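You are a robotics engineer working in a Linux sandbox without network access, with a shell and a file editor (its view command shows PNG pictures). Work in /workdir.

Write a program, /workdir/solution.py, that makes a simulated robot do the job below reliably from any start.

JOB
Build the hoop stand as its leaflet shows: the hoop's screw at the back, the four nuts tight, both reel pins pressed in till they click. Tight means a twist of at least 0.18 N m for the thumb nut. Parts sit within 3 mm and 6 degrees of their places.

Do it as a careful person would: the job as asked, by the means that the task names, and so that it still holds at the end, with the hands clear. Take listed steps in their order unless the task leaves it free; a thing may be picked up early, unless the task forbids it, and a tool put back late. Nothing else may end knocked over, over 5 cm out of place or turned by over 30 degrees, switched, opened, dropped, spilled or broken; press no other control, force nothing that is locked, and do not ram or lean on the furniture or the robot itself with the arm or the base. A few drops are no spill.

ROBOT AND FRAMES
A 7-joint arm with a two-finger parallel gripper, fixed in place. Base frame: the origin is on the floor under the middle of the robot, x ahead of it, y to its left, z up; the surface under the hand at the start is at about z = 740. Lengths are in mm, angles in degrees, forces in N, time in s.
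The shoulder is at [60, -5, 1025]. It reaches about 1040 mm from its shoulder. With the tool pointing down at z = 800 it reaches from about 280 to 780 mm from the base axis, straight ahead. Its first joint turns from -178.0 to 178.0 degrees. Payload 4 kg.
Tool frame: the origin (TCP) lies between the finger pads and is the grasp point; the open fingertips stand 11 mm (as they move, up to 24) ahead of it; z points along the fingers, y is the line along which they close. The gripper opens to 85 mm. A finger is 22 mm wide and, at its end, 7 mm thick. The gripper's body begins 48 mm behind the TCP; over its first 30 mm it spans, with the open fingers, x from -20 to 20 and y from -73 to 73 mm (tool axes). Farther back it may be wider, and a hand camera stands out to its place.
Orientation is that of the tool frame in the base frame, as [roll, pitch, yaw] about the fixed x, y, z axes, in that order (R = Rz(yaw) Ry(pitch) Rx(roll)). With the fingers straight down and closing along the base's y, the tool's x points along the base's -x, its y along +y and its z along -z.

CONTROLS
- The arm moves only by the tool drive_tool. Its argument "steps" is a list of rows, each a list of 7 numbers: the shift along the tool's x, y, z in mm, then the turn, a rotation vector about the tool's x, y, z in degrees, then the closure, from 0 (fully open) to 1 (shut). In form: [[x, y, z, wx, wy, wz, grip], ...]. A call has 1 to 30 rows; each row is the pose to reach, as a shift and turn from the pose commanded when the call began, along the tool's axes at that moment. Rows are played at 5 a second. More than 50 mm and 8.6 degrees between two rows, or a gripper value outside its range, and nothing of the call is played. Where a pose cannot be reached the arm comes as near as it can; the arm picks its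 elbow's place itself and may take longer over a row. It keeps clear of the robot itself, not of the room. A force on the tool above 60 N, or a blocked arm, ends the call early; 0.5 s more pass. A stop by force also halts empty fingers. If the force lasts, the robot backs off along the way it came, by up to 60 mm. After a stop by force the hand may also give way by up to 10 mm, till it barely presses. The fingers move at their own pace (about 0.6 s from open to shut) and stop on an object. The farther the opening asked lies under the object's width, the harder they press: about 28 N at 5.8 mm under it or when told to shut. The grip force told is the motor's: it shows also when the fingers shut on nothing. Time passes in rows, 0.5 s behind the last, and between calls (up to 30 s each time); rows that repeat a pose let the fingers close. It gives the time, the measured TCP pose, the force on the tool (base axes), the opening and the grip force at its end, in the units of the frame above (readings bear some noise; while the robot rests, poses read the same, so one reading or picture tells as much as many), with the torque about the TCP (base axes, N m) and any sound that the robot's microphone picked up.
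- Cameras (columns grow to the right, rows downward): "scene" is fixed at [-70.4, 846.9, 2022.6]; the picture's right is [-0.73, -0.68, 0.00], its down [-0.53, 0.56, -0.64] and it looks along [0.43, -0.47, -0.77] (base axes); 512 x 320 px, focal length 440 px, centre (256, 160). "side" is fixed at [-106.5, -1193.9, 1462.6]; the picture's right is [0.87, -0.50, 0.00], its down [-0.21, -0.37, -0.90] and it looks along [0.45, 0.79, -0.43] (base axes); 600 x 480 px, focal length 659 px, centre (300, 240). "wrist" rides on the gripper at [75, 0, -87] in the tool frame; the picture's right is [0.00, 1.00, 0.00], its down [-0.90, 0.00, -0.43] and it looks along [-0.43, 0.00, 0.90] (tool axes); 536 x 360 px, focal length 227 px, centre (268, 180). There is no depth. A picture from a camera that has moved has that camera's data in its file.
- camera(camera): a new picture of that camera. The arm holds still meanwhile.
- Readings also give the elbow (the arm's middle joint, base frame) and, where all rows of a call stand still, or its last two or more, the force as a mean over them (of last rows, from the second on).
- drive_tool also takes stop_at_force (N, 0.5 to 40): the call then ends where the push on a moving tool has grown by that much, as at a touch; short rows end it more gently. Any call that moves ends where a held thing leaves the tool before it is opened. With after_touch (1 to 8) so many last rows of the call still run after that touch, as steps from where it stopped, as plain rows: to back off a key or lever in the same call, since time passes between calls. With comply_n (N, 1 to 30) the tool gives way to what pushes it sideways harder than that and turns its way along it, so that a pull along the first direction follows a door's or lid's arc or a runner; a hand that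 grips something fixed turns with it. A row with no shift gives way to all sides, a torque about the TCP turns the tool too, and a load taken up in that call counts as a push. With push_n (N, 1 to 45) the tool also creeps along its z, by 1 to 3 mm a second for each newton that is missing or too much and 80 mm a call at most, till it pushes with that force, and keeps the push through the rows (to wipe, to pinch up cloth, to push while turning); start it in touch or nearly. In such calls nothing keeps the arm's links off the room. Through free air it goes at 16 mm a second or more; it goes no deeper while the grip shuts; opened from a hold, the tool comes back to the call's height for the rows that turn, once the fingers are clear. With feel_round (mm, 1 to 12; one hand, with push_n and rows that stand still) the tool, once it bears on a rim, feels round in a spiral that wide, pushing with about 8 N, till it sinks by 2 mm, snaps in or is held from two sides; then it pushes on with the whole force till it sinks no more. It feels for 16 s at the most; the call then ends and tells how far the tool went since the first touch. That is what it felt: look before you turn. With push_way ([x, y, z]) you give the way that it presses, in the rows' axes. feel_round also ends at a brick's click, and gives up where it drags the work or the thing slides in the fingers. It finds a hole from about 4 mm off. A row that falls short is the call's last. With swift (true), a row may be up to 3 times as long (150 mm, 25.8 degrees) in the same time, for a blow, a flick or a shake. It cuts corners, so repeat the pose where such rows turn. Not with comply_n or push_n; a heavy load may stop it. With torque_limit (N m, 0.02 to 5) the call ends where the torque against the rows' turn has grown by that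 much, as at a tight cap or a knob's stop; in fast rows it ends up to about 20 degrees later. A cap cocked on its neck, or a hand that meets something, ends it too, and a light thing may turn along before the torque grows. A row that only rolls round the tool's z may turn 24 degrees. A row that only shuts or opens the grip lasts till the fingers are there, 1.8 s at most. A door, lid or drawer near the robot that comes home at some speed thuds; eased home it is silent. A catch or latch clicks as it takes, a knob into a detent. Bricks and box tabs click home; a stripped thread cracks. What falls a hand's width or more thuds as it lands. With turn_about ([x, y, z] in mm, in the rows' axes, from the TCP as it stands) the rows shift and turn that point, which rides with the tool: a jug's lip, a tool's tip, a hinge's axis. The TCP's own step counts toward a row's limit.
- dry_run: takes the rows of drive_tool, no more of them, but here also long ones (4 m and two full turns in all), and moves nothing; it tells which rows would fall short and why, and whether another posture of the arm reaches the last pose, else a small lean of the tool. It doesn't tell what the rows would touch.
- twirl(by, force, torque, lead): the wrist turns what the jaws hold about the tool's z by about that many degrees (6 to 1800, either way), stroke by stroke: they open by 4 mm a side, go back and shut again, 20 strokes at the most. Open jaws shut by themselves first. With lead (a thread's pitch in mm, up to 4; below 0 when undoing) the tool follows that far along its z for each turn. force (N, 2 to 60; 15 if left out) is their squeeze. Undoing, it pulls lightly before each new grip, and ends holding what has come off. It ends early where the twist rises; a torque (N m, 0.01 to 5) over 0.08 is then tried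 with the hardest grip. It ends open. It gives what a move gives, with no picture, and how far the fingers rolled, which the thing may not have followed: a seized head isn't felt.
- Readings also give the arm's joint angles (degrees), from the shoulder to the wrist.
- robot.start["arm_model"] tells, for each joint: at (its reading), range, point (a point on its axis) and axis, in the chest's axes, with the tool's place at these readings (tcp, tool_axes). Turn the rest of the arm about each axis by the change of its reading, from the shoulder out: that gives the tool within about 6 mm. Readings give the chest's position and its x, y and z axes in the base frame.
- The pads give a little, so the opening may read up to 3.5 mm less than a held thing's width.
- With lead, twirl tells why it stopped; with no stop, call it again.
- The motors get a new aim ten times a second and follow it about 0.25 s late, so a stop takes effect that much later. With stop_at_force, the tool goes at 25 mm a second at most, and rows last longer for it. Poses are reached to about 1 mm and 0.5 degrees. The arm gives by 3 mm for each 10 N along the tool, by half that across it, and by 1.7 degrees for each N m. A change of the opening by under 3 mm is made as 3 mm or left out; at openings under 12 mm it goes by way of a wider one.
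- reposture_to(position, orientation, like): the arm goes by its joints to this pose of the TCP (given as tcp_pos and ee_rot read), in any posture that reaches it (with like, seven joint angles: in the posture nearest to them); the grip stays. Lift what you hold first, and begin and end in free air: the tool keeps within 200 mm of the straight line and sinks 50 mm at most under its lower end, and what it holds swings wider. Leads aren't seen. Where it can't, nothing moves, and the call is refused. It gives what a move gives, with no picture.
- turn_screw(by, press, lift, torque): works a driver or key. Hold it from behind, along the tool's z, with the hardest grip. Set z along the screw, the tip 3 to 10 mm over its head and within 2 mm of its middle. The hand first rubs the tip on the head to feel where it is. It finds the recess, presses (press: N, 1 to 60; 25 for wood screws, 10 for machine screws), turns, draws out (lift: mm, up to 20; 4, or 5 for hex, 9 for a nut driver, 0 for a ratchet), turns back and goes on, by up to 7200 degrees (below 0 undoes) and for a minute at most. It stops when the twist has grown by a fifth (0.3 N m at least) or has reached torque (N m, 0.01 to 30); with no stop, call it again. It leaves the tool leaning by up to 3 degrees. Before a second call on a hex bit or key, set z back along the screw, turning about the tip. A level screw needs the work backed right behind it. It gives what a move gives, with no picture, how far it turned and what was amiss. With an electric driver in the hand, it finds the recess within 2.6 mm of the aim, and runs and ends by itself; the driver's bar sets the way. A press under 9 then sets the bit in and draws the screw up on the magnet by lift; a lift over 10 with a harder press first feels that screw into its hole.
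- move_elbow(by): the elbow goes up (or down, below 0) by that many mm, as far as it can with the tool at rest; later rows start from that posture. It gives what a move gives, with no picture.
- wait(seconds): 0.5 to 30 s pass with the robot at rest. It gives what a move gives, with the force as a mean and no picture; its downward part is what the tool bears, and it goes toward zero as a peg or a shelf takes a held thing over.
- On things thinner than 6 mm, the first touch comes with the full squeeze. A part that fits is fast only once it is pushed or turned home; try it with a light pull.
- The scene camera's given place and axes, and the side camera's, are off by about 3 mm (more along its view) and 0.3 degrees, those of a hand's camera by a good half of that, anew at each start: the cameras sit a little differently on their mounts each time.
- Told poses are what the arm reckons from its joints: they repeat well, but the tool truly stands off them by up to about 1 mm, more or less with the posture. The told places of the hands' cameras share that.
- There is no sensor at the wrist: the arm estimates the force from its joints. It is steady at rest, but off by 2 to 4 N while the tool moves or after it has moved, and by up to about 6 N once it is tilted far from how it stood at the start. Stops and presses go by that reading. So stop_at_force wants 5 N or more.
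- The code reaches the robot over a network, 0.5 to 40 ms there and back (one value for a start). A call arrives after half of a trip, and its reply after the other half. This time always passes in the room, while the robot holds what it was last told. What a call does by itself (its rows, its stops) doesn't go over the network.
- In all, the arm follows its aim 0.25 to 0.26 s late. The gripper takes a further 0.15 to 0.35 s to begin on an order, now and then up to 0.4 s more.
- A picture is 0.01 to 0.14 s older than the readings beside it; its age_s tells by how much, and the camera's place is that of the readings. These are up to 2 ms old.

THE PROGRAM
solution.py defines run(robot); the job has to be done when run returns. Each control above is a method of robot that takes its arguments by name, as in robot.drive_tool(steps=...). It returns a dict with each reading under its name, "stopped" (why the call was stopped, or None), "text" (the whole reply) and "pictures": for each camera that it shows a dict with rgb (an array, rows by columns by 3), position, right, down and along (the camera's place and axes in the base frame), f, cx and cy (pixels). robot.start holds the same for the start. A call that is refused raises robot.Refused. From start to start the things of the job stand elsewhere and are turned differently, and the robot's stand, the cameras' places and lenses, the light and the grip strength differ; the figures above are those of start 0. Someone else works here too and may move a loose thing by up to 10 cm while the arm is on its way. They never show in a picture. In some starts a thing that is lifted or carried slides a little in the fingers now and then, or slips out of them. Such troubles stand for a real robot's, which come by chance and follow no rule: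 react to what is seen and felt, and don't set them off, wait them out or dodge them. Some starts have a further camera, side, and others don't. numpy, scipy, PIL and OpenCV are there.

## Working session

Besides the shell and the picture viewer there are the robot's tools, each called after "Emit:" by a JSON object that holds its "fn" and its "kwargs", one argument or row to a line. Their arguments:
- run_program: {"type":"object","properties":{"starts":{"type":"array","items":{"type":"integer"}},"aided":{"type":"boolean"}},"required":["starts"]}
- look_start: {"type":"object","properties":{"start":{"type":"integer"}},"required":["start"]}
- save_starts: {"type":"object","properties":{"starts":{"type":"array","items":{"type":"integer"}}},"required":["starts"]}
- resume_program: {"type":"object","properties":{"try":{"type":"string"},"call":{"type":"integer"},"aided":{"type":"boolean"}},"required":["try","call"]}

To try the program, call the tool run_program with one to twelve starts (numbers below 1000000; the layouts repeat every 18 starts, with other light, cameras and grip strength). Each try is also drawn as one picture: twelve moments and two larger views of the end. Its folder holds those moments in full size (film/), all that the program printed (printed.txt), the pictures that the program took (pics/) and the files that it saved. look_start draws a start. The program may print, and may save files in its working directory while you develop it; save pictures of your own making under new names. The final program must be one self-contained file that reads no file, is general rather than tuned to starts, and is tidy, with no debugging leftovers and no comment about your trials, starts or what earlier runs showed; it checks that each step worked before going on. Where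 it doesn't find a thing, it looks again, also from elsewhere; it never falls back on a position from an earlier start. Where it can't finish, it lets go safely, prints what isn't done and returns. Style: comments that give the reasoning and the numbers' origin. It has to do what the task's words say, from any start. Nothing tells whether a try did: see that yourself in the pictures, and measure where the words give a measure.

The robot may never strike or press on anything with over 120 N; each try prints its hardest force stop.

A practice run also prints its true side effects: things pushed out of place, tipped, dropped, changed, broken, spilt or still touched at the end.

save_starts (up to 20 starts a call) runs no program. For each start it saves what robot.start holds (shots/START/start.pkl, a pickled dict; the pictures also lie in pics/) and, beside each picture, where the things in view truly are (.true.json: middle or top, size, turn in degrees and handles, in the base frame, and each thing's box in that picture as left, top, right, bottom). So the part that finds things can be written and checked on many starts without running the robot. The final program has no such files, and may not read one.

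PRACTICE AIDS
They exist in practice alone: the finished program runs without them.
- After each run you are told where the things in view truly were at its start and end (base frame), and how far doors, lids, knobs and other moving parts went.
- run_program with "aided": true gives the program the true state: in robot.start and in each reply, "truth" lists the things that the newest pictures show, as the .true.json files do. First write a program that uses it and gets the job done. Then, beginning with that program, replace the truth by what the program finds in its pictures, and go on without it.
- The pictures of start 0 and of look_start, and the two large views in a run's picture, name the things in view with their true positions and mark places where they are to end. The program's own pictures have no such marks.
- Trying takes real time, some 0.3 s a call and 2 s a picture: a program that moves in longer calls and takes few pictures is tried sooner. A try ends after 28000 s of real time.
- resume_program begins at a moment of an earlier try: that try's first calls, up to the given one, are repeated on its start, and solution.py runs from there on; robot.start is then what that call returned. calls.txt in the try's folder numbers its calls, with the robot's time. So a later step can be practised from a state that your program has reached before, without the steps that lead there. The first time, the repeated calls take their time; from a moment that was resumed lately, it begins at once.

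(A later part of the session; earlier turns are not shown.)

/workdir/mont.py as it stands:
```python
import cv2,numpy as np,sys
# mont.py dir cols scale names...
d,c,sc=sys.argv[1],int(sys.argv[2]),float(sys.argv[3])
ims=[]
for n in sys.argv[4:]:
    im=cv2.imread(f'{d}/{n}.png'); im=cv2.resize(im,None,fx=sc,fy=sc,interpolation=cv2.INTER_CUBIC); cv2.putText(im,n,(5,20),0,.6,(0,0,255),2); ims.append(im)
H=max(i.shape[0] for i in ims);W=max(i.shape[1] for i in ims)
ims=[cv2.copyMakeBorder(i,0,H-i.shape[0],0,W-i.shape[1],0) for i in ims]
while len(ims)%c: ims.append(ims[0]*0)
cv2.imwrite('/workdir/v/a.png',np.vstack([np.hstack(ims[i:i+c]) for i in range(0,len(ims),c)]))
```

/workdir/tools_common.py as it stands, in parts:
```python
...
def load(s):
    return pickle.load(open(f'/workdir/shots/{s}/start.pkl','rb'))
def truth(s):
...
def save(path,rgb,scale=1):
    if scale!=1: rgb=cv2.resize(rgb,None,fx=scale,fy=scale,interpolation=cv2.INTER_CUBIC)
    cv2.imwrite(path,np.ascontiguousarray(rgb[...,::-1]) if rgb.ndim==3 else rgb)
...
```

Emit:
{"fn": "run_program", "kwargs": {
  "starts": [18,19,20],
  "aided": true
}}

```text
start 18: the program ran to its end; ended at 98 s after 45 calls; force stops 0; side effects: none; picture: runs/004_start18/film.png
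truly, at the start (base frame, mm): hoop stand base middle [497.0, 2.0, 801.0], turned -91.0 degrees; seat ring middle [506.0, 240.0, 746.0], turned -82.0 degrees; embroidery hoop middle [553.0, -261.0, 748.0], turned 97.0 degrees; clamp ring middle [711.0, 469.0, 744.0], turned -149.0 degrees; stand pillar middle [350.0, 461.0, 767.0], turned 88.0 degrees; stand pillar middle [451.0, 388.0, 767.0], turned 150.0 degrees; stand pillar middle [404.0, 457.0, 767.0], turned -7.0 degrees; stand pillar middle [639.0, 36.0, 767.0], turned 117.0 degrees; purple floss reel middle [475.0, -471.0, 761.0], turned -172.0 degrees; green floss reel middle [676.0, -393.0, 761.0], turned -113.0 degrees; pincushion middle [357.0, -51.0, 760.0], turned 6.0 degrees; thumb nut middle [327.0, 115.0, 747.0], turned -51.0 degrees; thumb nut middle [352.0, 28.0, 747.0], turned -67.0 degrees; thumb nut middle [299.0, -5.0, 747.0], turned -108.0 degrees; thumb nut middle [355.0, -113.0, 747.0], turned -94.0 degrees; reel pin middle [393.0, -269.0, 747.0], turned 170.0 degrees
truly, at the end (base frame, mm): hoop stand base middle [497.0, 2.0, 801.0], turned -91.0 degrees; seat ring middle [506.0, 240.0, 746.0], turned -82.0 degrees; embroidery hoop middle [553.0, -261.0, 748.0], turned 97.0 degrees; clamp ring middle [711.0, 469.0, 744.0], turned -149.0 degrees; stand pillar middle [350.0, 461.0, 767.0], turned 88.0 degrees; stand pillar middle [451.0, 388.0, 767.0], turned 150.0 degrees; stand pillar middle [404.0, 457.0, 767.0], turned -7.0 degrees; stand pillar middle [639.0, 36.0, 767.0], turned 117.0 degrees; purple floss reel middle [475.0, -471.0, 761.0], turned -172.0 degrees; green floss reel middle [676.0, -393.0, 761.0], turned -113.0 degrees; pincushion middle [357.0, -51.0, 760.0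], turned 6.0 degrees; thumb nut middle [327.0, 115.0, 747.0], turned -51.0 degrees; thumb nut middle [352.0, 28.0, 747.0], turned -67.0 degrees; thumb nut middle [299.0, -5.0, 747.0], turned -108.0 degrees; thumb nut middle [355.0, -113.0, 747.0], turned -94.0 degrees; reel pin middle [393.0, -269.0, 747.0], turned 170.0 degrees
M [0.03, 0.06, -0.03] w 85.3 0.0 j [-39.8, 38.1, 0.8, 46.9, -0.7, 74.9, 0.4]  ['mean force: [0.47, -0.47, 0.23]']
ik [-5. 38.  0. 47. -0. 75.  0.] 0.0
[ 0.  -0.5  0. ] t 29.2 p [736.8, -59.0, 1092.7] r [179.8, -19.9, -4.9] F [0.4, -1.4, -0.2] M [0.18, -0.11, 0.04] w 85.3 0.0 j [-5.0, 38.3, -0.1, 46.5, 0.2, 75.3, 0.1]  ['mean force: [0.41, -1.44, -0.28]']
ik [30. 38.  0. 47. -0. 75.  0.] 0.0
[ 0.1 -0.2  0.1] t 32.7 p [647.9, 339.6, 1092.8] r [179.9, -20.2, 30.0] F [0.2, 0.0, -0.9] M [-0.03, -0.23, 0.04] w 85.3 0.0 j [29.5, 38.0, -1.2, 47.2, 1.0, 74.6, -0.4]  ['mean force: [0.23, -0.02, -0.87]']
ik [65. 38.  0. 47. -0. 75.  0.] 0.0
[ 0.4 -0.2  0. ] t 36.1 p [347.1, 615.8, 1092.5] r [179.9, -19.9, 65.1] F [0.5, -2.9, -0.5] M [0.43, -0.27, 0.15] w 85.3 0.0 j [64.0, 38.5, -2.2, 46.2, 1.6, 75.5, -0.6]  ['mean force: [0.44, -2.83, -0.47]']
ik [100.  38.   0.  47.  -0.  75.   0.] 0.0
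[0. 0. 0.] t 39.6 p [-58.2, 668.6, 1092.8] r [179.8, -20.0, 100.1] F [0.8, -0.7, 1.5] M [0.09, -0.07, 0.12] w 85.3 0.0 j [99.5, 38.2, -1.2, 46.8, 1.0, 75.1, -0.4]  ['mean force: [0.78, -0.72, 1.41]']
ik [  0.   7.  -0. 113.  -0.  50.   0.] 0.0
 t 45.8 p [438.6, 2.1, 980.8] r [-179.9, -10.2, 0.2] F [1.3, 0.2, -0.3] M [-0.11, 0.12, -0.08] w 85.3 0.1 j [4.2, 6.9, 4.7, 113.0, -0.9, 49.9, 1.1]  ['mean force: [1.25, 0.17, -0.23]']
ik [  0.  13.  -0. 120.  -0.  36.   0.] 0.0
 t 48.3 p [438.0, 1.4, 911.2] r [-179.9, -10.0, 0.2] F [-0.4, -0.6, -0.3] M [0.16, -0.26, 0.15] w 85.3 0.1 j [0.0, 13.4, 0.1, 120.5, -0.2, 36.0, 0.5]  ['mean force: [-0.37, -0.53, -0.27]']
ik [-10.  25.  -0.  98.   0.  57. 100.] 0.0
 t 55.0 p [497.2, -72.5, 922.7] r [179.8, 0.1, 90.0] F [1.2, 0.5, -1.5] M [-0.1, 0.15, 0.07] w 85.3 0.1 j [-11.0, 25.3, -2.1, 98.1, 1.2, 56.3, 98.4]  ['mean force: [1.14, 0.48, -1.44]']
ik [  10.   25.   -0.   98.    0.   57. -100.] 0.0
 t 66.8 p [496.6, 77.2, 922.8] r [-179.8, -0.1, -89.6] F [0.9, -1.6, -0.7] M [0.35, -0.03, 0.09] w 85.3 0.1 j [11.5, 25.3, 2.3, 98.1, -1.0, 56.5, -98.5]  ['mean force: [0.86, -1.58, -0.68]']
ik [ -4.  32.   0.  85.   0.  64. 154.] 0.0
 t 81.2 p [561.6, -35.4, 933.3] r [179.8, -0.1, 150.0] F [-0.6, -0.5, -1.3] M [0.03, -0.15, 0.0] w 85.3 0.1 j [-5.8, 31.8, -2.3, 84.6, 1.1, 63.5, 153.3]  ['mean force: [-0.62, -0.58, -1.35]']
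ik [   4.   32.    0.   85.    0.   64. -154.] 0.0
 t 98.4 p [561.8, 39.3, 932.8] r [180.0, -0.1, -149.8] F [-0.1, -0.2, 0.7] M [0.04, -0.24, 0.04] w 85.3 0.0 j [4.6, 31.9, 0.3, 84.5, -0.1, 63.7, -154.1]  ['mean force: [-0.1, -0.22, 0.71]']

start 19: the program ran to its end; ended at 98 s after 45 calls; force stops 0; side effects: none; picture: runs/004_start19/film.png
truly, at the start (base frame, mm): hoop stand base middle [580.0, 3.0, 801.0], turned -88.0 degrees; seat ring middle [455.0, 255.0, 746.0], turned -90.0 degrees; embroidery hoop middle [651.0, -261.0, 748.0], turned -9.0 degrees; clamp ring middle [664.0, 421.0, 744.0], turned -21.0 degrees; stand pillar middle [445.0, 467.0, 767.0], turned 108.0 degrees; stand pillar middle [570.0, 211.0, 767.0], turned -128.0 degrees; stand pillar middle [563.0, 274.0, 767.0], turned 109.0 degrees; stand pillar middle [436.0, 381.0, 767.0], turned 60.0 degrees; purple floss reel middle [494.0, -404.0, 761.0], turned -40.0 degrees; green floss reel middle [673.0, -475.0, 761.0], turned -174.0 degrees; pincushion middle [401.0, -402.0, 760.0], turned -142.0 degrees; thumb nut middle [389.0, 105.0, 747.0], turned -52.0 degrees; thumb nut middle [437.0, 50.0, 747.0], turned -57.0 degrees; thumb nut middle [382.0, -66.0, 747.0], turned 157.0 degrees; thumb nut middle [452.0, -217.0, 747.0], turned -179.0 degrees; reel pin middle [452.0, -174.0, 747.0], turned -74.0 degrees
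truly, at the end (base frame, mm): hoop stand base middle [580.0, 3.0, 801.0], turned -88.0 degrees; seat ring middle [455.0, 255.0, 746.0], turned -90.0 degrees; embroidery hoop middle [651.0, -261.0, 748.0], turned -9.0 degrees; clamp ring middle [664.0, 421.0, 744.0], turned -21.0 degrees; stand pillar middle [445.0, 467.0, 767.0], turned 108.0 degrees; stand pillar middle [570.0, 211.0, 767.0], turned -128.0 degrees; stand pillar middle [563.0, 274.0, 767.0], turned 109.0 degrees; stand pillar middle [436.0, 381.0, 767.0], turned 60.0 degrees; purple floss reel middle [494.0, -404.0, 761.0], turned -40.0 degrees; green floss reel middle [673.0, -475.0, 761.0], turned -174.0 degrees; pincushion middle [401.0, -402.0, 760.0], turned -142.0 degrees; thumb nut middle [389.0, 105.0, 747.0], turned -52.0 degrees; thumb nut middle [437.0, 50.0, 747.0], turned -57.0 degrees; thumb nut middle [382.0, -66.0, 747.0], turned 157.0 degrees; thumb nut middle [452.0, -217.0, 747.0], turned -179.0 degrees; reel pin middle [452.0, -174.0, 747.0], turned -74.0 degrees
-1.1, 0.8, 1.1] M [-0.16, -0.12, -0.26] w 85.2 0.1 j [-39.3, 38.4, 1.7, 46.3, -1.1, 75.5, 0.6]  ['mean force: [-1.02, 0.78, 1.24]']
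ik [-5. 38.  0. 47. -0. 75.  0.] 0.0
[ 0.   0.  -0.1] t 29.6 p [736.6, -59.2, 1092.4] r [-180.0, -20.1, -5.1] F [-0.4, -1.3, 1.5] M [0.26, -0.02, -0.11] w 85.2 0.1 j [-5.0, 38.0, 0.3, 47.1, -0.2, 74.7, 0.1]  ['mean force: [-0.31, -1.35, 1.46]']
ik [30. 38.  0. 47. -0. 75.  0.] 0.0
[ 0.3 -0.3 -0.1] t 32.9 p [648.1, 338.7, 1092.7] r [179.7, -19.9, 30.0] F [-0.6, -2.3, 3.7] M [0.15, -0.21, -0.03] w 85.2 0.1 j [29.7, 38.3, -0.6, 46.5, 0.7, 75.3, -0.2]  ['mean force: [-0.57, -2.25, 3.71]']
ik [65. 38.  0. 47. -0. 75.  0.] 0.0
[ 0.   0.  -0.1] t 36.9 p [347.2, 615.4, 1092.3] r [179.8, -19.9, 65.1] F [-0.6, -0.9, 1.1] M [0.04, 0.03, -0.15] w 85.2 0.0 j [65.2, 38.3, 0.6, 46.6, -0.3, 75.3, 0.3]  ['mean force: [-0.5, -0.9, 1.07]']
ik [100.  38.   0.  47.  -0.  75.   0.] 0.0
[0.5 0.5 0.1] t 40.2 p [-57.5, 669.1, 1092.5] r [179.9, -19.9, 99.9] F [0.1, -0.4, 1.1] M [-0.19, -0.18, -0.09] w 85.2 0.0 j [99.0, 38.4, -2.1, 46.4, 1.7, 75.3, -0.7]  ['mean force: [0.08, -0.38, 1.04]']
ik [ 0. 17. -0. 99. -0. 53.  0.] 0.0
 t 46.4 p [522.0, 2.6, 981.5] r [179.8, -10.1, 0.5] F [-1.2, -0.4, 1.5] M [0.05, -0.09, -0.17] w 85.2 0.0 j [0.7, 17.4, 0.6, 99.0, -0.1, 53.4, 0.4]  ['mean force: [-1.21, -0.47, 1.55]']
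ik [  0.  23.  -0. 106.  -0.  41.   0.] 0.0
 t 48.8 p [521.9, 2.0, 911.3] r [179.8, -10.1, 0.5] F [-0.5, 0.1, 3.2] M [0.04, -0.07, -0.15] w 85.2 0.0 j [0.5, 22.7, 0.5, 106.1, -0.2, 41.0, 0.5]  ['mean force: [-0.63, 0.2, 3.16]']
ik [-8. 35.  0. 81. -0. 64. 98.] 0.0
 t 55.4 p [581.3, -72.5, 923.2] r [180.0, -0.1, 90.3] F [-0.1, 0.0, 1.6] M [-0.04, -0.14, -0.13] w 85.2 0.1 j [-8.5, 35.3, -0.7, 80.3, 0.3, 64.4, 98.1]  ['mean force: [-0.17, -0.06, 1.58]']
ik [  8.  35.   0.  81.  -0.  64. -98.] 0.0
 t 66.9 p [579.9, 77.7, 923.0] r [-179.8, -0.1, -89.5] F [-0.8, -0.4, 0.5] M [0.08, -0.24, -0.17] w 85.2 0.0 j [9.5, 35.0, 1.9, 80.7, -1.1, 64.1, -97.0]  ['mean force: [-0.79, -0.54, 0.42]']
ik [ -3.  43.   0.  64.   0.  73. 154.] 0.0
 t 81.2 p [645.5, -34.3, 932.7] r [-180.0, -0.1, 150.2] F [0.1, -1.1, 2.3] M [0.23, -0.05, -0.2] w 85.2 0.1 j [-4.5, 42.9, -2.0, 64.0, 1.4, 73.2, 152.8]  ['mean force: [0.26, -1.09, 2.28]']
ik [   4.   43.    0.   64.    0.   73. -154.] 0.0
 t 98.2 p [645.3, 40.6, 932.8] r [-179.8, 0.0, -149.9] F [-1.4, 0.1, 1.5] M [-0.01, -0.18, -0.22] w 85.2 0.1 j [5.4, 42.7, 3.0, 64.3, -2.0, 73.0, -152.4]  ['mean force: [-1.33, 0.09, 1.57]']

start 20: the program ran to its end; ended at 96 s after 45 calls; force stops 0; side effects: none; picture: runs/004_start20/film.png
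truly, at the start (base frame, mm): hoop stand base middle [519.0, 374.0, 801.0], turned -48.0 degrees; seat ring middle [243.0, 463.0, 746.0], turned 34.0 degrees; embroidery hoop middle [757.0, 254.0, 748.0], turned 37.0 degrees; clamp ring middle [401.0, 646.0, 744.0], turned 143.0 degrees; stand pillar middle [267.0, 706.0, 767.0], turned 92.0 degrees; stand pillar middle [209.0, 728.0, 767.0], turned -174.0 degrees; stand pillar middle [153.0, 705.0, 767.0], turned -158.0 degrees; stand pillar middle [198.0, 601.0, 767.0], turned -20.0 degrees; purple floss reel middle [696.0, -64.0, 761.0], turned -147.0 degrees; green floss reel middle [734.0, 105.0, 761.0], turned -12.0 degrees; pincushion middle [640.0, 0.0, 760.0], turned -93.0 degrees; thumb nut middle [322.0, 292.0, 747.0], turned -83.0 degrees; thumb nut middle [410.0, 233.0, 747.0], turned 23.0 degrees; thumb nut middle [387.0, 186.0, 747.0], turned -21.0 degrees; thumb nut middle [462.0, 169.0, 747.0], turned 42.0 degrees; reel pin middle [569.0, 185.0, 747.0], turned -155.0 degrees
truly, at the end (base frame, mm): hoop stand base middle [519.0, 374.0, 801.0], turned -48.0 degrees; seat ring middle [243.0, 463.0, 746.0], turned 34.0 degrees; embroidery hoop middle [757.0, 254.0, 748.0], turned 37.0 degrees; clamp ring middle [401.0, 646.0, 744.0], turned 143.0 degrees; stand pillar middle [267.0, 706.0, 767.0], turned 92.0 degrees; stand pillar middle [209.0, 728.0, 767.0], turned -174.0 degrees; stand pillar middle [153.0, 705.0, 767.0], turned -158.0 degrees; stand pillar middle [198.0, 601.0, 767.0], turned -20.0 degrees; purple floss reel middle [696.0, -64.0, 761.0], turned -147.0 degrees; green floss reel middle [734.0, 105.0, 761.0], turned -12.0 degrees; pincushion middle [640.0, 0.0, 760.0],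 turned -93.0 degrees; thumb nut middle [322.0, 292.0, 747.0], turned -83.0 degrees; thumb nut middle [410.0, 233.0, 747.0], turned 23.0 degrees; thumb nut middle [387.0, 186.0, 747.0], turned -21.0 degrees; thumb nut middle [462.0, 169.0, 747.0], turned 42.0 degrees; reel pin middle [569.0, 185.0, 747.0], turned -155.0 degrees
-20.1, -40.2] F [-0.6, 0.7, -0.3] M [-0.1, -0.19, 0.11] w 85.1 0.1 j [-39.9, 38.1, 0.7, 46.9, -0.6, 75.0, 0.2]  ['mean force: [-0.59, 0.73, -0.34]']
ik [-5. 38.  0. 47. -0. 75.  0.] 0.0
[-0.1 -0.2  0. ] t 29.0 p [736.8, -59.1, 1092.4] r [179.8, -20.1, -5.1] F [-1.6, -0.6, 2.5] M [0.13, -0.11, 0.19] w 85.1 0.2 j [-5.1, 38.1, -0.2, 46.8, 0.3, 74.9, -0.1]  ['mean force: [-1.57, -0.59, 2.5]']
ik [30. 38.  0. 47. -0. 75.  0.] 0.0
[ 0.3 -0.5  0.5] t 32.4 p [647.9, 339.8, 1092.7] r [-179.9, -20.0, 30.0] F [0.2, 0.1, 0.8] M [-0.09, 0.02, 0.18] w 85.1 0.2 j [29.1, 38.3, -1.8, 46.5, 1.2, 75.2, -0.5]  ['mean force: [0.14, 0.1, 0.92]']
ik [65. 38.  0. 47. -0. 75.  0.] 0.0
[ 1.  -0.2 -0.7] t 35.7 p [347.1, 615.7, 1092.3] r [180.0, -20.0, 65.0] F [1.2, 1.1, 0.6] M [-0.27, 0.24, 0.08] w 85.1 0.0 j [64.3, 38.4, -1.5, 46.5, 1.1, 75.1, -0.5]  ['mean force: [1.08, 0.96, 0.59]']
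ik [100.  38.   0.  47.  -0.  75.   0.] 0.0
[0.5 0.  0.2] t 39.2 p [-57.7, 669.2, 1092.5] r [-179.9, -19.8, 99.8] F [0.4, 0.1, -0.5] M [0.03, 0.11, 0.19] w 85.1 0.1 j [99.3, 38.5, -1.5, 46.2, 1.1, 75.5, -0.6]  ['mean force: [0.35, 0.13, -0.53]']
ik [39. 26.  0. 85. -0. 58.  0.] 0.0
 t 43.9 p [473.5, 336.7, 981.4] r [179.8, -10.1, 39.3] F [-0.8, 0.6, 0.7] M [-0.11, 0.05, 0.19] w 85.1 0.1 j [38.9, 26.4, -0.3, 85.2, 0.4, 58.3, -0.1]  ['mean force: [-0.84, 0.55, 0.66]']
ik [39. 31. -0. 92. -0. 47.  0.] 0.0
 t 46.3 p [473.4, 337.2, 911.5] r [179.8, -10.1, 39.3] F [-0.9, -0.4, -0.6] M [0.08, -0.06, 0.2] w 85.1 0.0 j [38.8, 30.7, -0.5, 92.1, 0.7, 47.1, -0.4]  ['mean force: [-0.86, -0.37, -0.58]']
ik [32. 45.  0. 62. -0. 73. 97.] 0.0
 t 53.0 p [566.6, 315.6, 922.9] r [180.0, -0.1, 129.2] F [0.1, 0.3, 0.6] M [-0.03, 0.05, 0.18] w 85.1 0.0 j [30.9, 44.8, -1.9, 62.1, 1.3, 73.2, 96.6]  ['mean force: [0.17, 0.27, 0.62]']
ik [ 46.  45.   0.  62.  -0.  73. -97.] 0.0
 t 64.5 p [471.3, 431.9, 923.4] r [-179.8, -0.1, -50.6] F [1.5, 0.4, 0.9] M [-0.02, 0.28, 0.12] w 85.1 0.0 j [47.3, 44.5, 2.2, 62.6, -1.5, 72.8, -96.0]  ['mean force: [1.48, 0.44, 0.9]']
ik [ 36.  55.   0.  39.  -0.  86. 153.] 0.0
 t 78.8 p [592.8, 386.1, 932.7] r [179.9, -0.1, -170.9] F [0.5, 0.3, -0.1] M [0.04, 0.16, 0.01] w 85.1 0.0 j [35.3, 55.0, -1.6, 39.3, 1.2, 85.7, 152.8]  ['mean force: [0.53, 0.33, -0.01]']
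ik [  42.   55.    0.   39.   -0.   86. -153.] 0.0
 t 95.9 p [545.7, 444.0, 933.2] r [-179.8, 0.0, -110.7] F [0.0, -1.3, 2.0] M [0.24, -0.02, 0.09] w 85.1 0.1 j [43.3, 54.8, 3.1, 39.7, -2.4, 85.5, -152.1]  ['mean force: [0.03, -1.36, 2.05]']
```

```bash
cd /workdir; ls runs; cat runs/004*/printed.txt | cut -c1-220
```

```text
002_start0
003_start0
004_start18
004_start19
004_start20
ik [ 85.   1.   0. 100.  -0.  69.   0.] 0.0
[ 0.   0.  -0.3] t 8.0 p [92.0, 369.9, 1081.0] r [-179.9, -10.1, 85.1] F [-0.4, -1.6, 1.5] M [0.29, -0.18, 0.06] w 85.3 0.1 j [80.7, 1.3, -4.1, 99.7, 0.0, 68.9, 0.3]  ['mean force: [-0.33, -1.59, 1.49]']
ik [ 40.   1.   0. 100.  -0.  69.   0.] 0.0
[-0.2  0.3 -0.1] t 11.8 p [344.3, 238.6, 1080.9] r [-179.9, -9.9, 40.2] F [0.4, 2.9, 0.0] M [-0.39, 0.03, -0.03] w 85.3 0.0 j [54.8, 0.9, 15.5, 100.1, -0.5, 69.2, 1.0]  ['mean force: [0.41, 2.88, 0.04]']
ik [ -5.   1.   0. 100.  -0.  69.   0.] 0.0
[-0.1  0.3 -0.1] t 16.3 p [429.8, -32.3, 1081.2] r [179.9, -10.0, -5.1] F [-1.5, 1.0, -0.1] M [-0.21, -0.36, 0.07] w 85.3 0.2 j [29.4, 0.3, 35.1, 100.7, -0.2, 69.1, 0.6]  ['mean force: [-1.54, 1.05, -0.07]']
ik [-50.   1.   0. 100.  -0.  69.   0.] 0.0
[0.3 0.1 0. ] t 21.6 p [298.7, -284.7, 1081.3] r [-179.9, -9.8, -49.9] F [-0.7, -0.7, 0.3] M [0.11, -0.26, 0.13] w 85.3 0.1 j [4.0, 0.1, 55.3, 100.9, -0.4, 69.3, 1.5]  ['mean force: [-0.74, -0.74, 0.26]']
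ik [-40.  38.   0.  47.  -0.  75.   0.] 0.0
[0.  0.5 0.4] t 25.7 p [580.2, -436.7, 1092.7] r [180.0, -20.1, -40.1] F [0.5, -0.5, 0.2] M [0.03, 0.06, -0.03] w 85.3 0.0 j [-39.8, 38.1, 0.8, 46.9, -0.7, 74.9, 0.4]  ['mean force: [0.47, -0.47, 0.23]']
ik [-5. 38.  0. 47. -0. 75.  0.] 0.0
[ 0.  -0.5  0. ] t 29.2 p [736.8, -59.0, 1092.7] r [179.8, -19.9, -4.9] F [0.4, -1.4, -0.2] M [0.18, -0.11, 0.04] w 85.3 0.0 j [-5.0, 38.3, -0.1, 46.5, 0.2, 75.3, 0.1]  ['mean force: [0.41, -1.44, -0.28]']
ik [30. 38.  0. 47. -0. 75.  0.] 0.0
[ 0.1 -0.2  0.1] t 32.7 p [647.9, 339.6, 1092.8] r [179.9, -20.2, 30.0] F [0.2, 0.0, -0.9] M [-0.03, -0.23, 0.04] w 85.3 0.0 j [29.5, 38.0, -1.2, 47.2, 1.0, 74.6, -0.4]  ['mean force: [0.23, -0.02, -0.87]']
ik [65. 38.  0. 47. -0. 75.  0.] 0.0
[ 0.4 -0.2  0. ] t 36.1 p [347.1, 615.8, 1092.5] r [179.9, -19.9, 65.1] F [0.5, -2.9, -0.5] M [0.43, -0.27, 0.15] w 85.3 0.0 j [64.0, 38.5, -2.2, 46.2, 1.6, 75.5, -0.6]  ['mean force: [0.44, -2.83, -0.47]']
ik [100.  38.   0.  47.  -0.  75.   0.] 0.0
[0. 0. 0.] t 39.6 p [-58.2, 668.6, 1092.8] r [179.8, -20.0, 100.1] F [0.8, -0.7, 1.5] M [0.09, -0.07, 0.12] w 85.3 0.0 j [99.5, 38.2, -1.2, 46.8, 1.0, 75.1, -0.4]  ['mean force: [0.78, -0.72, 1.41]']
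ik [  0.   7.  -0. 113.  -0.  50.   0.] 0.0
 t 45.8 p [438.6, 2.1, 980.8] r [-179.9, -10.2, 0.2] F [1.3, 0.2, -0.3] M [-0.11, 0.12, -0.08] w 85.3 0.1 j [4.2, 6.9, 4.7, 113.0, -0.9, 49.9, 1.1]  ['mean force: [1.25, 0.17, -0.23]']
ik [  0.  13.  -0. 120.  -0.  36.   0.] 0.0
 t 48.3 p [438.0, 1.4, 911.2] r [-179.9, -10.0, 0.2] F [-0.4, -0.6, -0.3] M [0.16, -0.26, 0.15] w 85.3 0.1 j [0.0, 13.4, 0.1, 120.5, -0.2, 36.0, 0.5]  ['mean force: [-0.37, -0.53, -0.27]']
ik [-10.  25.  -0.  98.   0.  57. 100.] 0.0
 t 55.0 p [497.2, -72.5, 922.7] r [179.8, 0.1, 90.0] F [1.2, 0.5, -1.5] M [-0.1, 0.15, 0.07] w 85.3 0.1 j [-11.0, 25.3, -2.1, 98.1, 1.2, 56.3, 98.4]  ['mean force: [1.14, 0.48, -1.44]']
ik [  10.   25.   -0.   98.    0.   57. -100.] 0.0
 t 66.8 p [496.6, 77.2, 922.8] r [-179.8, -0.1, -89.6] F [0.9, -1.6, -0.7] M [0.35, -0.03, 0.09] w 85.3 0.1 j [11.5, 25.3, 2.3, 98.1, -1.0, 56.5, -98.5]  ['mean force: [0.86, -1.58, -0.68]']
ik [ -4.  32.   0.  85.   0.  64. 154.] 0.0
 t 81.2 p [561.6, -35.4, 933.3] r [179.8, -0.1, 150.0] F [-0.6, -0.5, -1.3] M [0.03, -0.15, 0.0] w 85.3 0.1 j [-5.8, 31.8, -2.3, 84.6, 1.1, 63.5, 153.3]  ['mean force: [-0.62, -0.58, -1.35]']
ik [   4.   32.    0.   85.    0.   64. -154.] 0.0
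 t 98.4 p [561.8, 39.3, 932.8] r [180.0, -0.1, -149.8] F [-0.1, -0.2, 0.7] M [0.04, -0.24, 0.04] w 85.3 0.0 j [4.6, 31.9, 0.3, 84.5, -0.1, 63.7, -154.1]  ['mean force: [-0.1, -0.22, 0.71]']
ik [ 85.   1.   0. 100.  -0.  69.   0.] 0.0
[ 0.1 -0.1  0.1] t 8.1 p [92.4, 369.6, 1081.3] r [179.9, -9.9, 85.0] F [-0.4, -1.4, 1.9] M [0.17, -0.18, -0.23] w 85.2 0.1 j [75.9, 1.5, -9.1, 99.4, 0.3, 69.2, -0.1]  ['mean force: [-0.41, -1.4, 1.94]']
ik [ 40.   1.   0. 100.  -0.  69.   0.] 0.0
[-0.3  0.6 -0.2] t 11.4 p [344.5, 238.5, 1081.3] r [180.0, -10.0, 39.9] F [-1.4, -0.4, 1.5] M [0.01, -0.13, -0.18] w 85.2 0.1 j [50.4, 0.9, 10.8, 100.0, -0.2, 69.1, 0.4]  ['mean force: [-1.29, -0.38, 1.47]']
ik [ -5.   1.   0. 100.  -0.  69.   0.] 0.0
[ 0.  -0.1 -0.1] t 15.6 p [429.7, -32.3, 1081.0] r [179.9, -9.8, -4.9] F [-0.3, 0.6, 1.8] M [0.0, 0.05, -0.22] w 85.2 0.0 j [25.0, 0.6, 30.9, 100.4, -0.4, 69.3, 1.0]  ['mean force: [-0.35, 0.82, 1.76]']
ik [-50.   1.   0. 100.  -0.  69.   0.] 0.0
[-0.1  0.   0. ] t 20.7 p [298.4, -284.5, 1081.2] r [-179.8, -10.0, -50.0] F [-1.2, 0.2, 2.3] M [-0.06, -0.1, -0.03] w 85.2 0.1 j [23.9, -1.4, 74.3, 101.3, 1.2, 69.0, 0.2]  ['mean force: [-1.15, 0.21, 2.12]']
ik [-40.  38.   0.  47.  -0.  75.   0.] 0.0
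[ 0.   0.1 -0.1] t 25.6 p [580.8, -436.7, 1092.8] r [179.8, -19.9, -39.9] F [-1.1, 0.8, 1.1] M [-0.16, -0.12, -0.26] w 85.2 0.1 j [-39.3, 38.4, 1.7, 46.3, -1.1, 75.5, 0.6]  ['mean force: [-1.02, 0.78, 1.24]']
ik [-5. 38.  0. 47. -0. 75.  0.] 0.0
[ 0.   0.  -0.1] t 29.6 p [736.6, -59.2, 1092.4] r [-180.0, -20.1, -5.1] F [-0.4, -1.3, 1.5] M [0.26, -0.02, -0.11] w 85.2 0.1 j [-5.0, 38.0, 0.3, 47.1, -0.2, 74.7, 0.1]  ['mean force: [-0.31, -1.35, 1.46]']
ik [30. 38.  0. 47. -0. 75.  0.] 0.0
[ 0.3 -0.3 -0.1] t 32.9 p [648.1, 338.7, 1092.7] r [179.7, -19.9, 30.0] F [-0.6, -2.3, 3.7] M [0.15, -0.21, -0.03] w 85.2 0.1 j [29.7, 38.3, -0.6, 46.5, 0.7, 75.3, -0.2]  ['mean force: [-0.57, -2.25, 3.71]']
ik [65. 38.  0. 47. -0. 75.  0.] 0.0
[ 0.   0.  -0.1] t 36.9 p [347.2, 615.4, 1092.3] r [179.8, -19.9, 65.1] F [-0.6, -0.9, 1.1] M [0.04, 0.03, -0.15] w 85.2 0.0 j [65.2, 38.3, 0.6, 46.6, -0.3, 75.3, 0.3]  ['mean force: [-0.5, -0.9, 1.07]']
ik [100.  38.   0.  47.  -0.  75.   0.] 0.0
[0.5 0.5 0.1] t 40.2 p [-57.5, 669.1, 1092.5] r [179.9, -19.9, 99.9] F [0.1, -0.4, 1.1] M [-0.19, -0.18, -0.09] w 85.2 0.0 j [99.0, 38.4, -2.1, 46.4, 1.7, 75.3, -0.7]  ['mean force: [0.08, -0.38, 1.04]']
ik [ 0. 17. -0. 99. -0. 53.  0.] 0.0
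 t 46.4 p [522.0, 2.6, 981.5] r [179.8, -10.1, 0.5] F [-1.2, -0.4, 1.5] M [0.05, -0.09, -0.17] w 85.2 0.0 j [0.7, 17.4, 0.6, 99.0, -0.1, 53.4, 0.4]  ['mean force: [-1.21, -0.47, 1.55]']
ik [  0.  23.  -0. 106.  -0.  41.   0.] 0.0
 t 48.8 p [521.9, 2.0, 911.3] r [179.8, -10.1, 0.5] F [-0.5, 0.1, 3.2] M [0.04, -0.07, -0.15] w 85.2 0.0 j [0.5, 22.7, 0.5, 106.1, -0.2, 41.0, 0.5]  ['mean force: [-0.63, 0.2, 3.16]']
ik [-8. 35.  0. 81. -0. 64. 98.] 0.0
 t 55.4 p [581.3, -72.5, 923.2] r [180.0, -0.1, 90.3] F [-0.1, 0.0, 1.6] M [-0.04, -0.14, -0.13] w 85.2 0.1 j [-8.5, 35.3, -0.7, 80.3, 0.3, 64.4, 98.1]  ['mean force: [-0.17, -0.06, 1.58]']
ik [  8.  35.   0.  81.  -0.  64. -98.] 0.0
 t 66.9 p [579.9, 77.7, 923.0] r [-179.8, -0.1, -89.5] F [-0.8, -0.4, 0.5] M [0.08, -0.24, -0.17] w 85.2 0.0 j [9.5, 35.0, 1.9, 80.7, -1.1, 64.1, -97.0]  ['mean force: [-0.79, -0.54, 0.42]']
ik [ -3.  43.   0.  64.   0.  73. 154.] 0.0
 t 81.2 p [645.5, -34.3, 932.7] r [-180.0, -0.1, 150.2] F [0.1, -1.1, 2.3] M [0.23, -0.05, -0.2] w 85.2 0.1 j [-4.5, 42.9, -2.0, 64.0, 1.4, 73.2, 152.8]  ['mean force: [0.26, -1.09, 2.28]']
ik [   4.   43.    0.   64.    0.   73. -154.] 0.0
 t 98.2 p [645.3, 40.6, 932.8] r [-179.8, 0.0, -149.9] F [-1.4, 0.1, 1.5] M [-0.01, -0.18, -0.22] w 85.2 0.1 j [5.4, 42.7, 3.0, 64.3, -2.0, 73.0, -152.4]  ['mean force: [-1.33, 0.09, 1.57]']
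ik [ 85.   1.   0. 100.  -0.  69.   0.] 0.0
[0. 0. 0.] t 8.3 p [92.6, 370.2, 1081.7] r [-179.8, -10.0, 85.0] F [0.1, 0.0, -0.2] M [0.1, 0.09, 0.04] w 85.1 0.1 j [75.8, 1.5, -9.0, 99.4, 0.0, 69.2, 0.2]  ['mean force: [0.11, 0.03, -0.22]']
ik [ 40.   1.   0. 100.  -0.  69.   0.] 0.0
[-0.3  0.2  0.2] t 11.9 p [344.3, 239.1, 1081.6] r [180.0, -9.8, 40.1] F [-0.1, -0.8, 0.2] M [0.02, -0.01, 0.16] w 85.1 0.0 j [50.4, 1.1, 10.9, 99.8, -0.3, 69.4, 0.7]  ['mean force: [-0.14, -0.72, 0.23]']
ik [ -5.   1.   0. 100.  -0.  69.   0.] 0.0
[ 0.1  0.4 -0.1] t 16.2 p [430.1, -32.4, 1081.1] r [179.8, -10.0, -4.9] F [0.6, 1.9, 0.9] M [-0.33, 0.22, 0.05] w 85.1 0.1 j [25.1, 0.5, 30.9, 100.5, -0.3, 69.1, 0.9]  ['mean force: [0.6, 1.88, 0.86]']
ik [-50.   1.   0. 100.  -0.  69.   0.] 0.0
[ 0.1 -0.1  0.1] t 21.3 p [298.8, -284.4, 1081.1] r [-179.9, -9.9, -50.0] F [0.2, 0.3, -0.2] M [0.06, 0.05, 0.19] w 85.1 0.1 j [0.3, 0.0, 51.4, 100.9, -0.3, 69.2, 1.2]  ['mean force: [0.16, 0.31, -0.23]']
ik [-40.  38.   0.  47.  -0.  75.   0.] 0.0
[-0.1  0.4  0.6] t 25.5 p [580.2, -436.5, 1092.5] r [-179.9, -20.1, -40.2] F [-0.6, 0.7, -0.3] M [-0.1, -0.19, 0.11] w 85.1 0.1 j [-39.9, 38.1, 0.7, 46.9, -0.6, 75.0, 0.2]  ['mean force: [-0.59, 0.73, -0.34]']
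ik [-5. 38.  0. 47. -0. 75.  0.] 0.0
[-0.1 -0.2  0. ] t 29.0 p [736.8, -59.1, 1092.4] r [179.8, -20.1, -5.1] F [-1.6, -0.6, 2.5] M [0.13, -0.11, 0.19] w 85.1 0.2 j [-5.1, 38.1, -0.2, 46.8, 0.3, 74.9, -0.1]  ['mean force: [-1.57, -0.59, 2.5]']
ik [30. 38.  0. 47. -0. 75.  0.] 0.0
[ 0.3 -0.5  0.5] t 32.4 p [647.9, 339.8, 1092.7] r [-179.9, -20.0, 30.0] F [0.2, 0.1, 0.8] M [-0.09, 0.02, 0.18] w 85.1 0.2 j [29.1, 38.3, -1.8, 46.5, 1.2, 75.2, -0.5]  ['mean force: [0.14, 0.1, 0.92]']
ik [65. 38.  0. 47. -0. 75.  0.] 0.0
[ 1.  -0.2 -0.7] t 35.7 p [347.1, 615.7, 1092.3] r [180.0, -20.0, 65.0] F [1.2, 1.1, 0.6] M [-0.27, 0.24, 0.08] w 85.1 0.0 j [64.3, 38.4, -1.5, 46.5, 1.1, 75.1, -0.5]  ['mean force: [1.08, 0.96, 0.59]']
ik [100.  38.   0.  47.  -0.  75.   0.] 0.0
[0.5 0.  0.2] t 39.2 p [-57.7, 669.2, 1092.5] r [-179.9, -19.8, 99.8] F [0.4, 0.1, -0.5] M [0.03, 0.11, 0.19] w 85.1 0.1 j [99.3, 38.5, -1.5, 46.2, 1.1, 75.5, -0.6]  ['mean force: [0.35, 0.13, -0.53]']
ik [39. 26.  0. 85. -0. 58.  0.] 0.0
 t 43.9 p [473.5, 336.7, 981.4] r [179.8, -10.1, 39.3] F [-0.8, 0.6, 0.7] M [-0.11, 0.05, 0.19] w 85.1 0.1 j [38.9, 26.4, -0.3, 85.2, 0.4, 58.3, -0.1]  ['mean force: [-0.84, 0.55, 0.66]']
ik [39. 31. -0. 92. -0. 47.  0.] 0.0
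 t 46.3 p [473.4, 337.2, 911.5] r [179.8, -10.1, 39.3] F [-0.9, -0.4, -0.6] M [0.08, -0.06, 0.2] w 85.1 0.0 j [38.8, 30.7, -0.5, 92.1, 0.7, 47.1, -0.4]  ['mean force: [-0.86, -0.37, -0.58]']
ik [32. 45.  0. 62. -0. 73. 97.] 0.0
 t 53.0 p [566.6, 315.6, 922.9] r [180.0, -0.1, 129.2] F [0.1, 0.3, 0.6] M [-0.03, 0.05, 0.18] w 85.1 0.0 j [30.9, 44.8, -1.9, 62.1, 1.3, 73.2, 96.6]  ['mean force: [0.17, 0.27, 0.62]']
ik [ 46.  45.   0.  62.  -0.  73. -97.] 0.0
 t 64.5 p [471.3, 431.9, 923.4] r [-179.8, -0.1, -50.6] F [1.5, 0.4, 0.9] M [-0.02, 0.28, 0.12] w 85.1 0.0 j [47.3, 44.5, 2.2, 62.6, -1.5, 72.8, -96.0]  ['mean force: [1.48, 0.44, 0.9]']
ik [ 36.  55.   0.  39.  -0.  86. 153.] 0.0
 t 78.8 p [592.8, 386.1, 932.7] r [179.9, -0.1, -170.9] F [0.5, 0.3, -0.1] M [0.04, 0.16, 0.01] w 85.1 0.0 j [35.3, 55.0, -1.6, 39.3, 1.2, 85.7, 152.8]  ['mean force: [0.53, 0.33, -0.01]']
ik [  42.   55.    0.   39.   -0.   86. -153.] 0.0
 t 95.9 p [545.7, 444.0, 933.2] r [-179.8, 0.0, -110.7] F [0.0, -1.3, 2.0] M [0.24, -0.02, 0.09] w 85.1 0.1 j [43.3, 54.8, 3.1, 39.7, -2.4, 85.5, -152.1]  ['mean force: [0.03, -1.36, 2.05]']
```

```bash
cd /workdir; python3 mont.py runs/004_start20 3 1 s0 s1 s2 s3 s4 s5 s6 s7 s8 c0 c2 c4
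```

```text
(no output)
```

View /workdir/v/a.png

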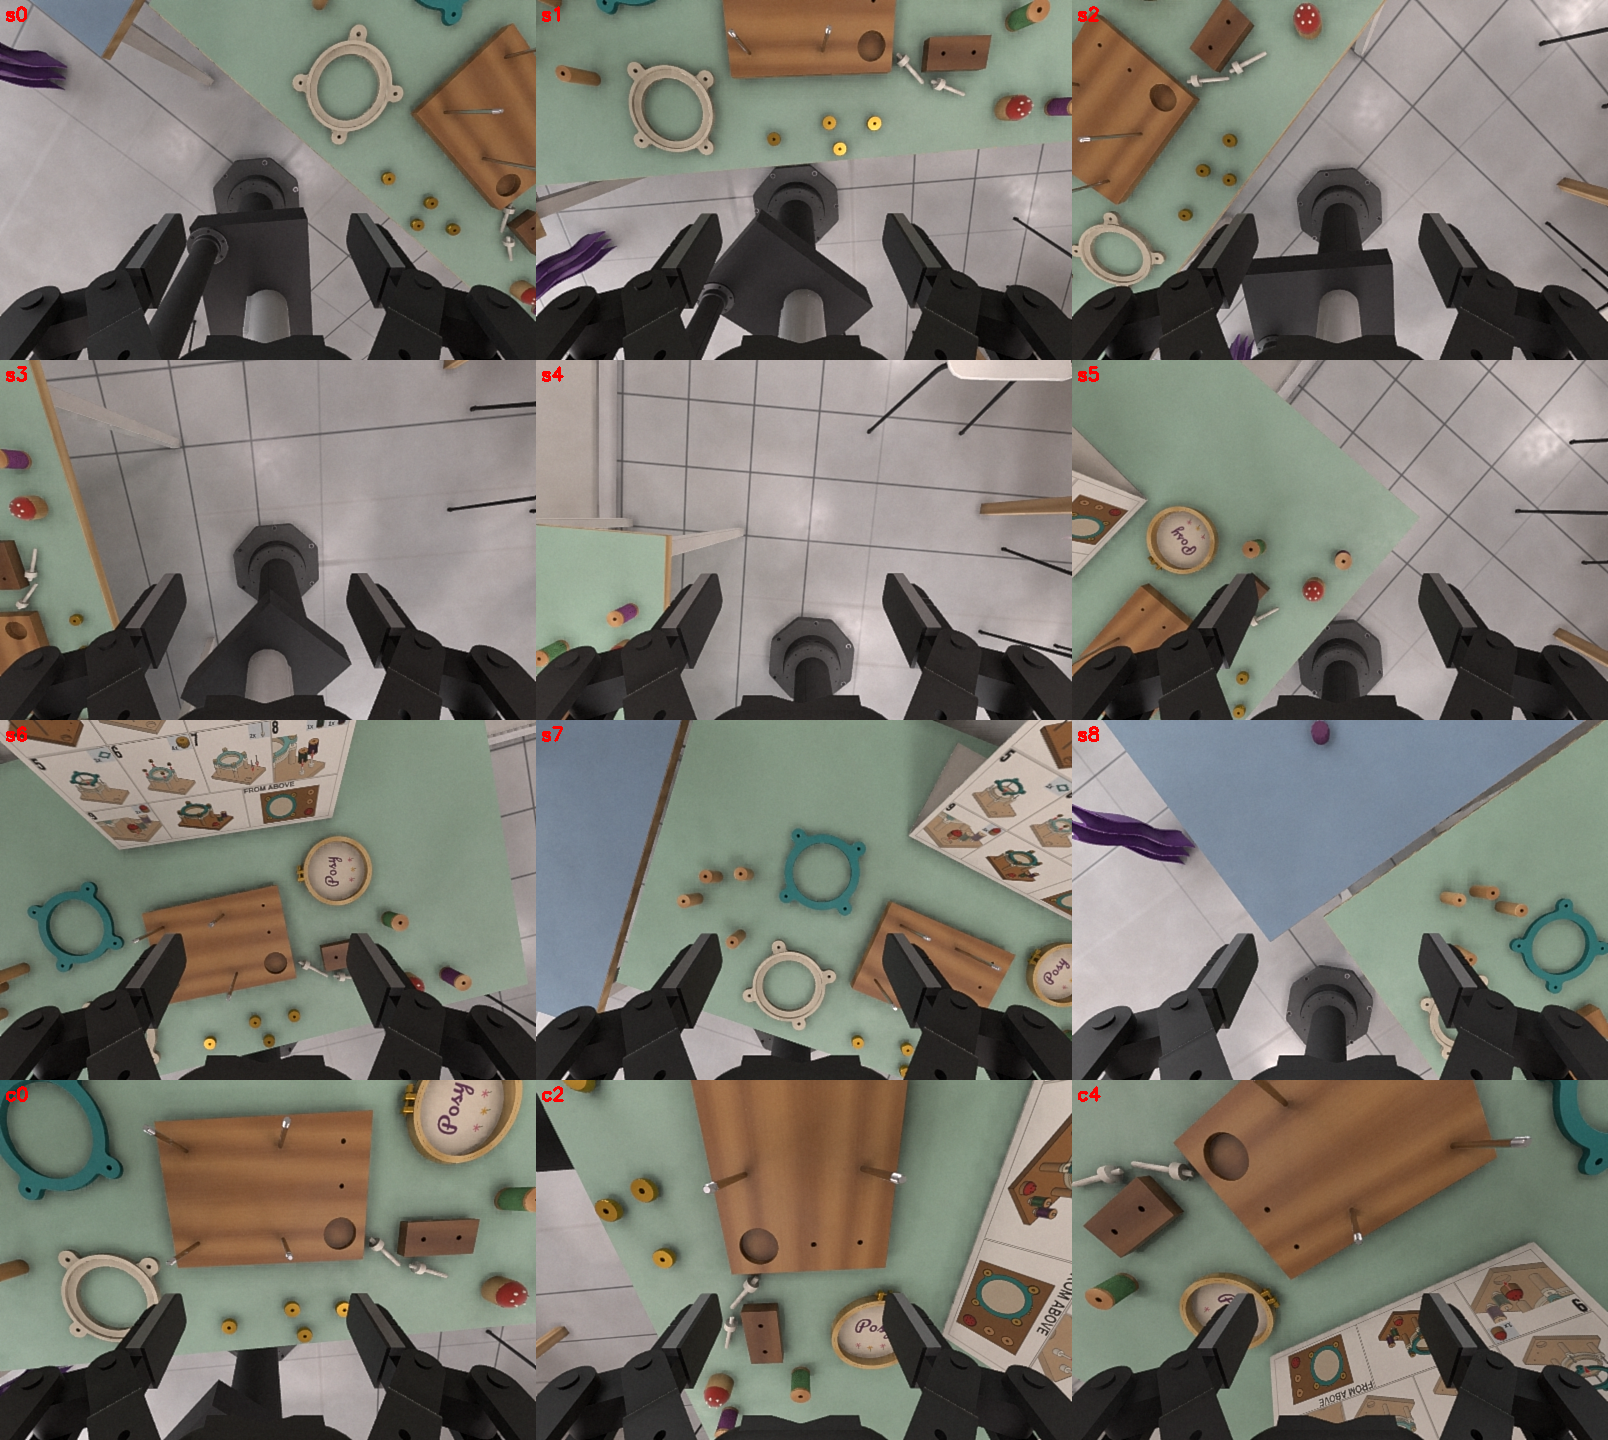

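Emit:
{"fn": "save_starts", "kwargs": {
  "starts": [100,101,102,103,104,105,106,107,108,109,110,111,112,113,114,115,116,117,118,119]
}}

```text
shots/100: start.pkl, pics/000_scene.true.json, pics/000_wrist.true.json, pics/000_side.true.json
shots/101: start.pkl, pics/000_scene.true.json, pics/000_wrist.true.json, pics/000_side.true.json
shots/102: start.pkl, pics/000_scene.true.json, pics/000_wrist.true.json, pics/000_side.true.json
shots/103: start.pkl, pics/000_scene.true.json, pics/000_wrist.true.json, pics/000_side.true.json
shots/104: start.pkl, pics/000_scene.true.json, pics/000_wrist.true.json, pics/000_side.true.json
shots/105: start.pkl, pics/000_scene.true.json, pics/000_wrist.true.json, pics/000_side.true.json
shots/106: start.pkl, pics/000_scene.true.json, pics/000_wrist.true.json, pics/000_side.true.json
shots/107: start.pkl, pics/000_scene.true.json, pics/000_wrist.true.json, pics/000_side.true.json
shots/108: start.pkl, pics/000_scene.true.json, pics/000_wrist.true.json, pics/000_side.true.json
shots/109: start.pkl, pics/000_scene.true.json, pics/000_wrist.true.json, pics/000_side.true.json
shots/110: start.pkl, pics/000_scene.true.json, pics/000_wrist.true.json, pics/000_side.true.json
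shots/111: start.pkl, pics/000_scene.true.json, pics/000_wrist.true.json, pics/000_side.true.json
shots/112: start.pkl, pics/000_scene.true.json, pics/000_wrist.true.json, pics/000_side.true.json
shots/113: start.pkl, pics/000_scene.true.json, pics/000_wrist.true.json, pics/000_side.true.json
shots/114: start.pkl, pics/000_scene.true.json, pics/000_wrist.true.json, pics/000_side.true.json
shots/115: start.pkl, pics/000_scene.true.json, pics/000_wrist.true.json, pics/000_side.true.json
shots/116: start.pkl, pics/000_scene.true.json, pics/000_wrist.true.json, pics/000_side.true.json
shots/117: start.pkl, pics/000_scene.true.json, pics/000_wrist.true.json, pics/000_side.true.json
shots/118: start.pkl, pics/000_scene.true.json, pics/000_wrist.true.json, pics/000_side.true.json
shots/119: start.pkl, pics/000_scene.true.json, pics/000_wrist.true.json, pics/000_side.true.json
```

Emit:
{"fn": "save_starts", "kwargs": {
  "starts": [120,121,122,123,124,125,126,127,128,129,130,131,132,133,134,135,136,137,138,139]
}}

```text
shots/120: start.pkl, pics/000_scene.true.json, pics/000_wrist.true.json, pics/000_side.true.json
shots/121: start.pkl, pics/000_scene.true.json, pics/000_wrist.true.json, pics/000_side.true.json
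shots/122: start.pkl, pics/000_scene.true.json, pics/000_wrist.true.json, pics/000_side.true.json
shots/123: start.pkl, pics/000_scene.true.json, pics/000_wrist.true.json, pics/000_side.true.json
shots/124: start.pkl, pics/000_scene.true.json, pics/000_wrist.true.json, pics/000_side.true.json
shots/125: start.pkl, pics/000_scene.true.json, pics/000_wrist.true.json, pics/000_side.true.json
shots/126: start.pkl, pics/000_scene.true.json, pics/000_wrist.true.json, pics/000_side.true.json
shots/127: start.pkl, pics/000_scene.true.json, pics/000_wrist.true.json, pics/000_side.true.json
shots/128: start.pkl, pics/000_scene.true.json, pics/000_wrist.true.json, pics/000_side.true.json
shots/129: start.pkl, pics/000_scene.true.json, pics/000_wrist.true.json, pics/000_side.true.json
shots/130: start.pkl, pics/000_scene.true.json, pics/000_wrist.true.json, pics/000_side.true.json
shots/131: start.pkl, pics/000_scene.true.json, pics/000_wrist.true.json, pics/000_side.true.json
shots/132: start.pkl, pics/000_scene.true.json, pics/000_wrist.true.json, pics/000_side.true.json
shots/133: start.pkl, pics/000_scene.true.json, pics/000_wrist.true.json, pics/000_side.true.json
shots/134: start.pkl, pics/000_scene.true.json, pics/000_wrist.true.json, pics/000_side.true.json
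shots/135: start.pkl, pics/000_scene.true.json, pics/000_wrist.true.json, pics/000_side.true.json
shots/136: start.pkl, pics/000_scene.true.json, pics/000_wrist.true.json, pics/000_side.true.json
shots/137: start.pkl, pics/000_scene.true.json, pics/000_wrist.true.json, pics/000_side.true.json
shots/138: start.pkl, pics/000_scene.true.json, pics/000_wrist.true.json, pics/000_side.true.json
shots/139: start.pkl, pics/000_scene.true.json, pics/000_wrist.true.json, pics/000_side.true.json
```

```bash
cd /workdir; cat > col.py <<'E'
from tools_common import *
S=[int(s) for s in os.listdir('shots')]; S.sort()
ims=np.array([load(s)['pictures']['wrist']['rgb'] for s in S]).astype(float)
m=np.percentile(ims.max(-1),80,axis=0)
save('v/fm.png',np.clip(m*2,0,255).astype(np.uint8),2)
np.save('fm.npy',m)
print([ (s,[k for k in load(s)['pictures']]) for s in S if len(load(s)['pictures'])<3])
print(set((load(s)['pictures']['wrist']['f'],load(s)['pictures']['wrist']['rgb'].shape) for s in S))
print([tuple(t['centre'] for t in truth(s))==tuple(t['centre'] for t in truth(s%18)) for s in S[18:]])
ims=[load(s)['pictures']['wrist']['rgb'][:250,::] for s in S[18:]]
ims=[cv2.resize(i,None,fx=.6,fy=.6,interpolation=cv2.INTER_AREA) for i in ims]
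save('v/a.png',np.vstack([np.hstack(ims[i:i+5]) for i in range(0,40,5)]))
E
python3 col.py
```

```text
[]
{(227.3, (360, 536, 3))}
[True, False, True, True, True, True, True, True, True, True, True, True, True, True, True, True, True, True, True, False, True, True, False, True, True, True, True, True, False, True, True, True, True, True, True, True, True, False, True, True]
```

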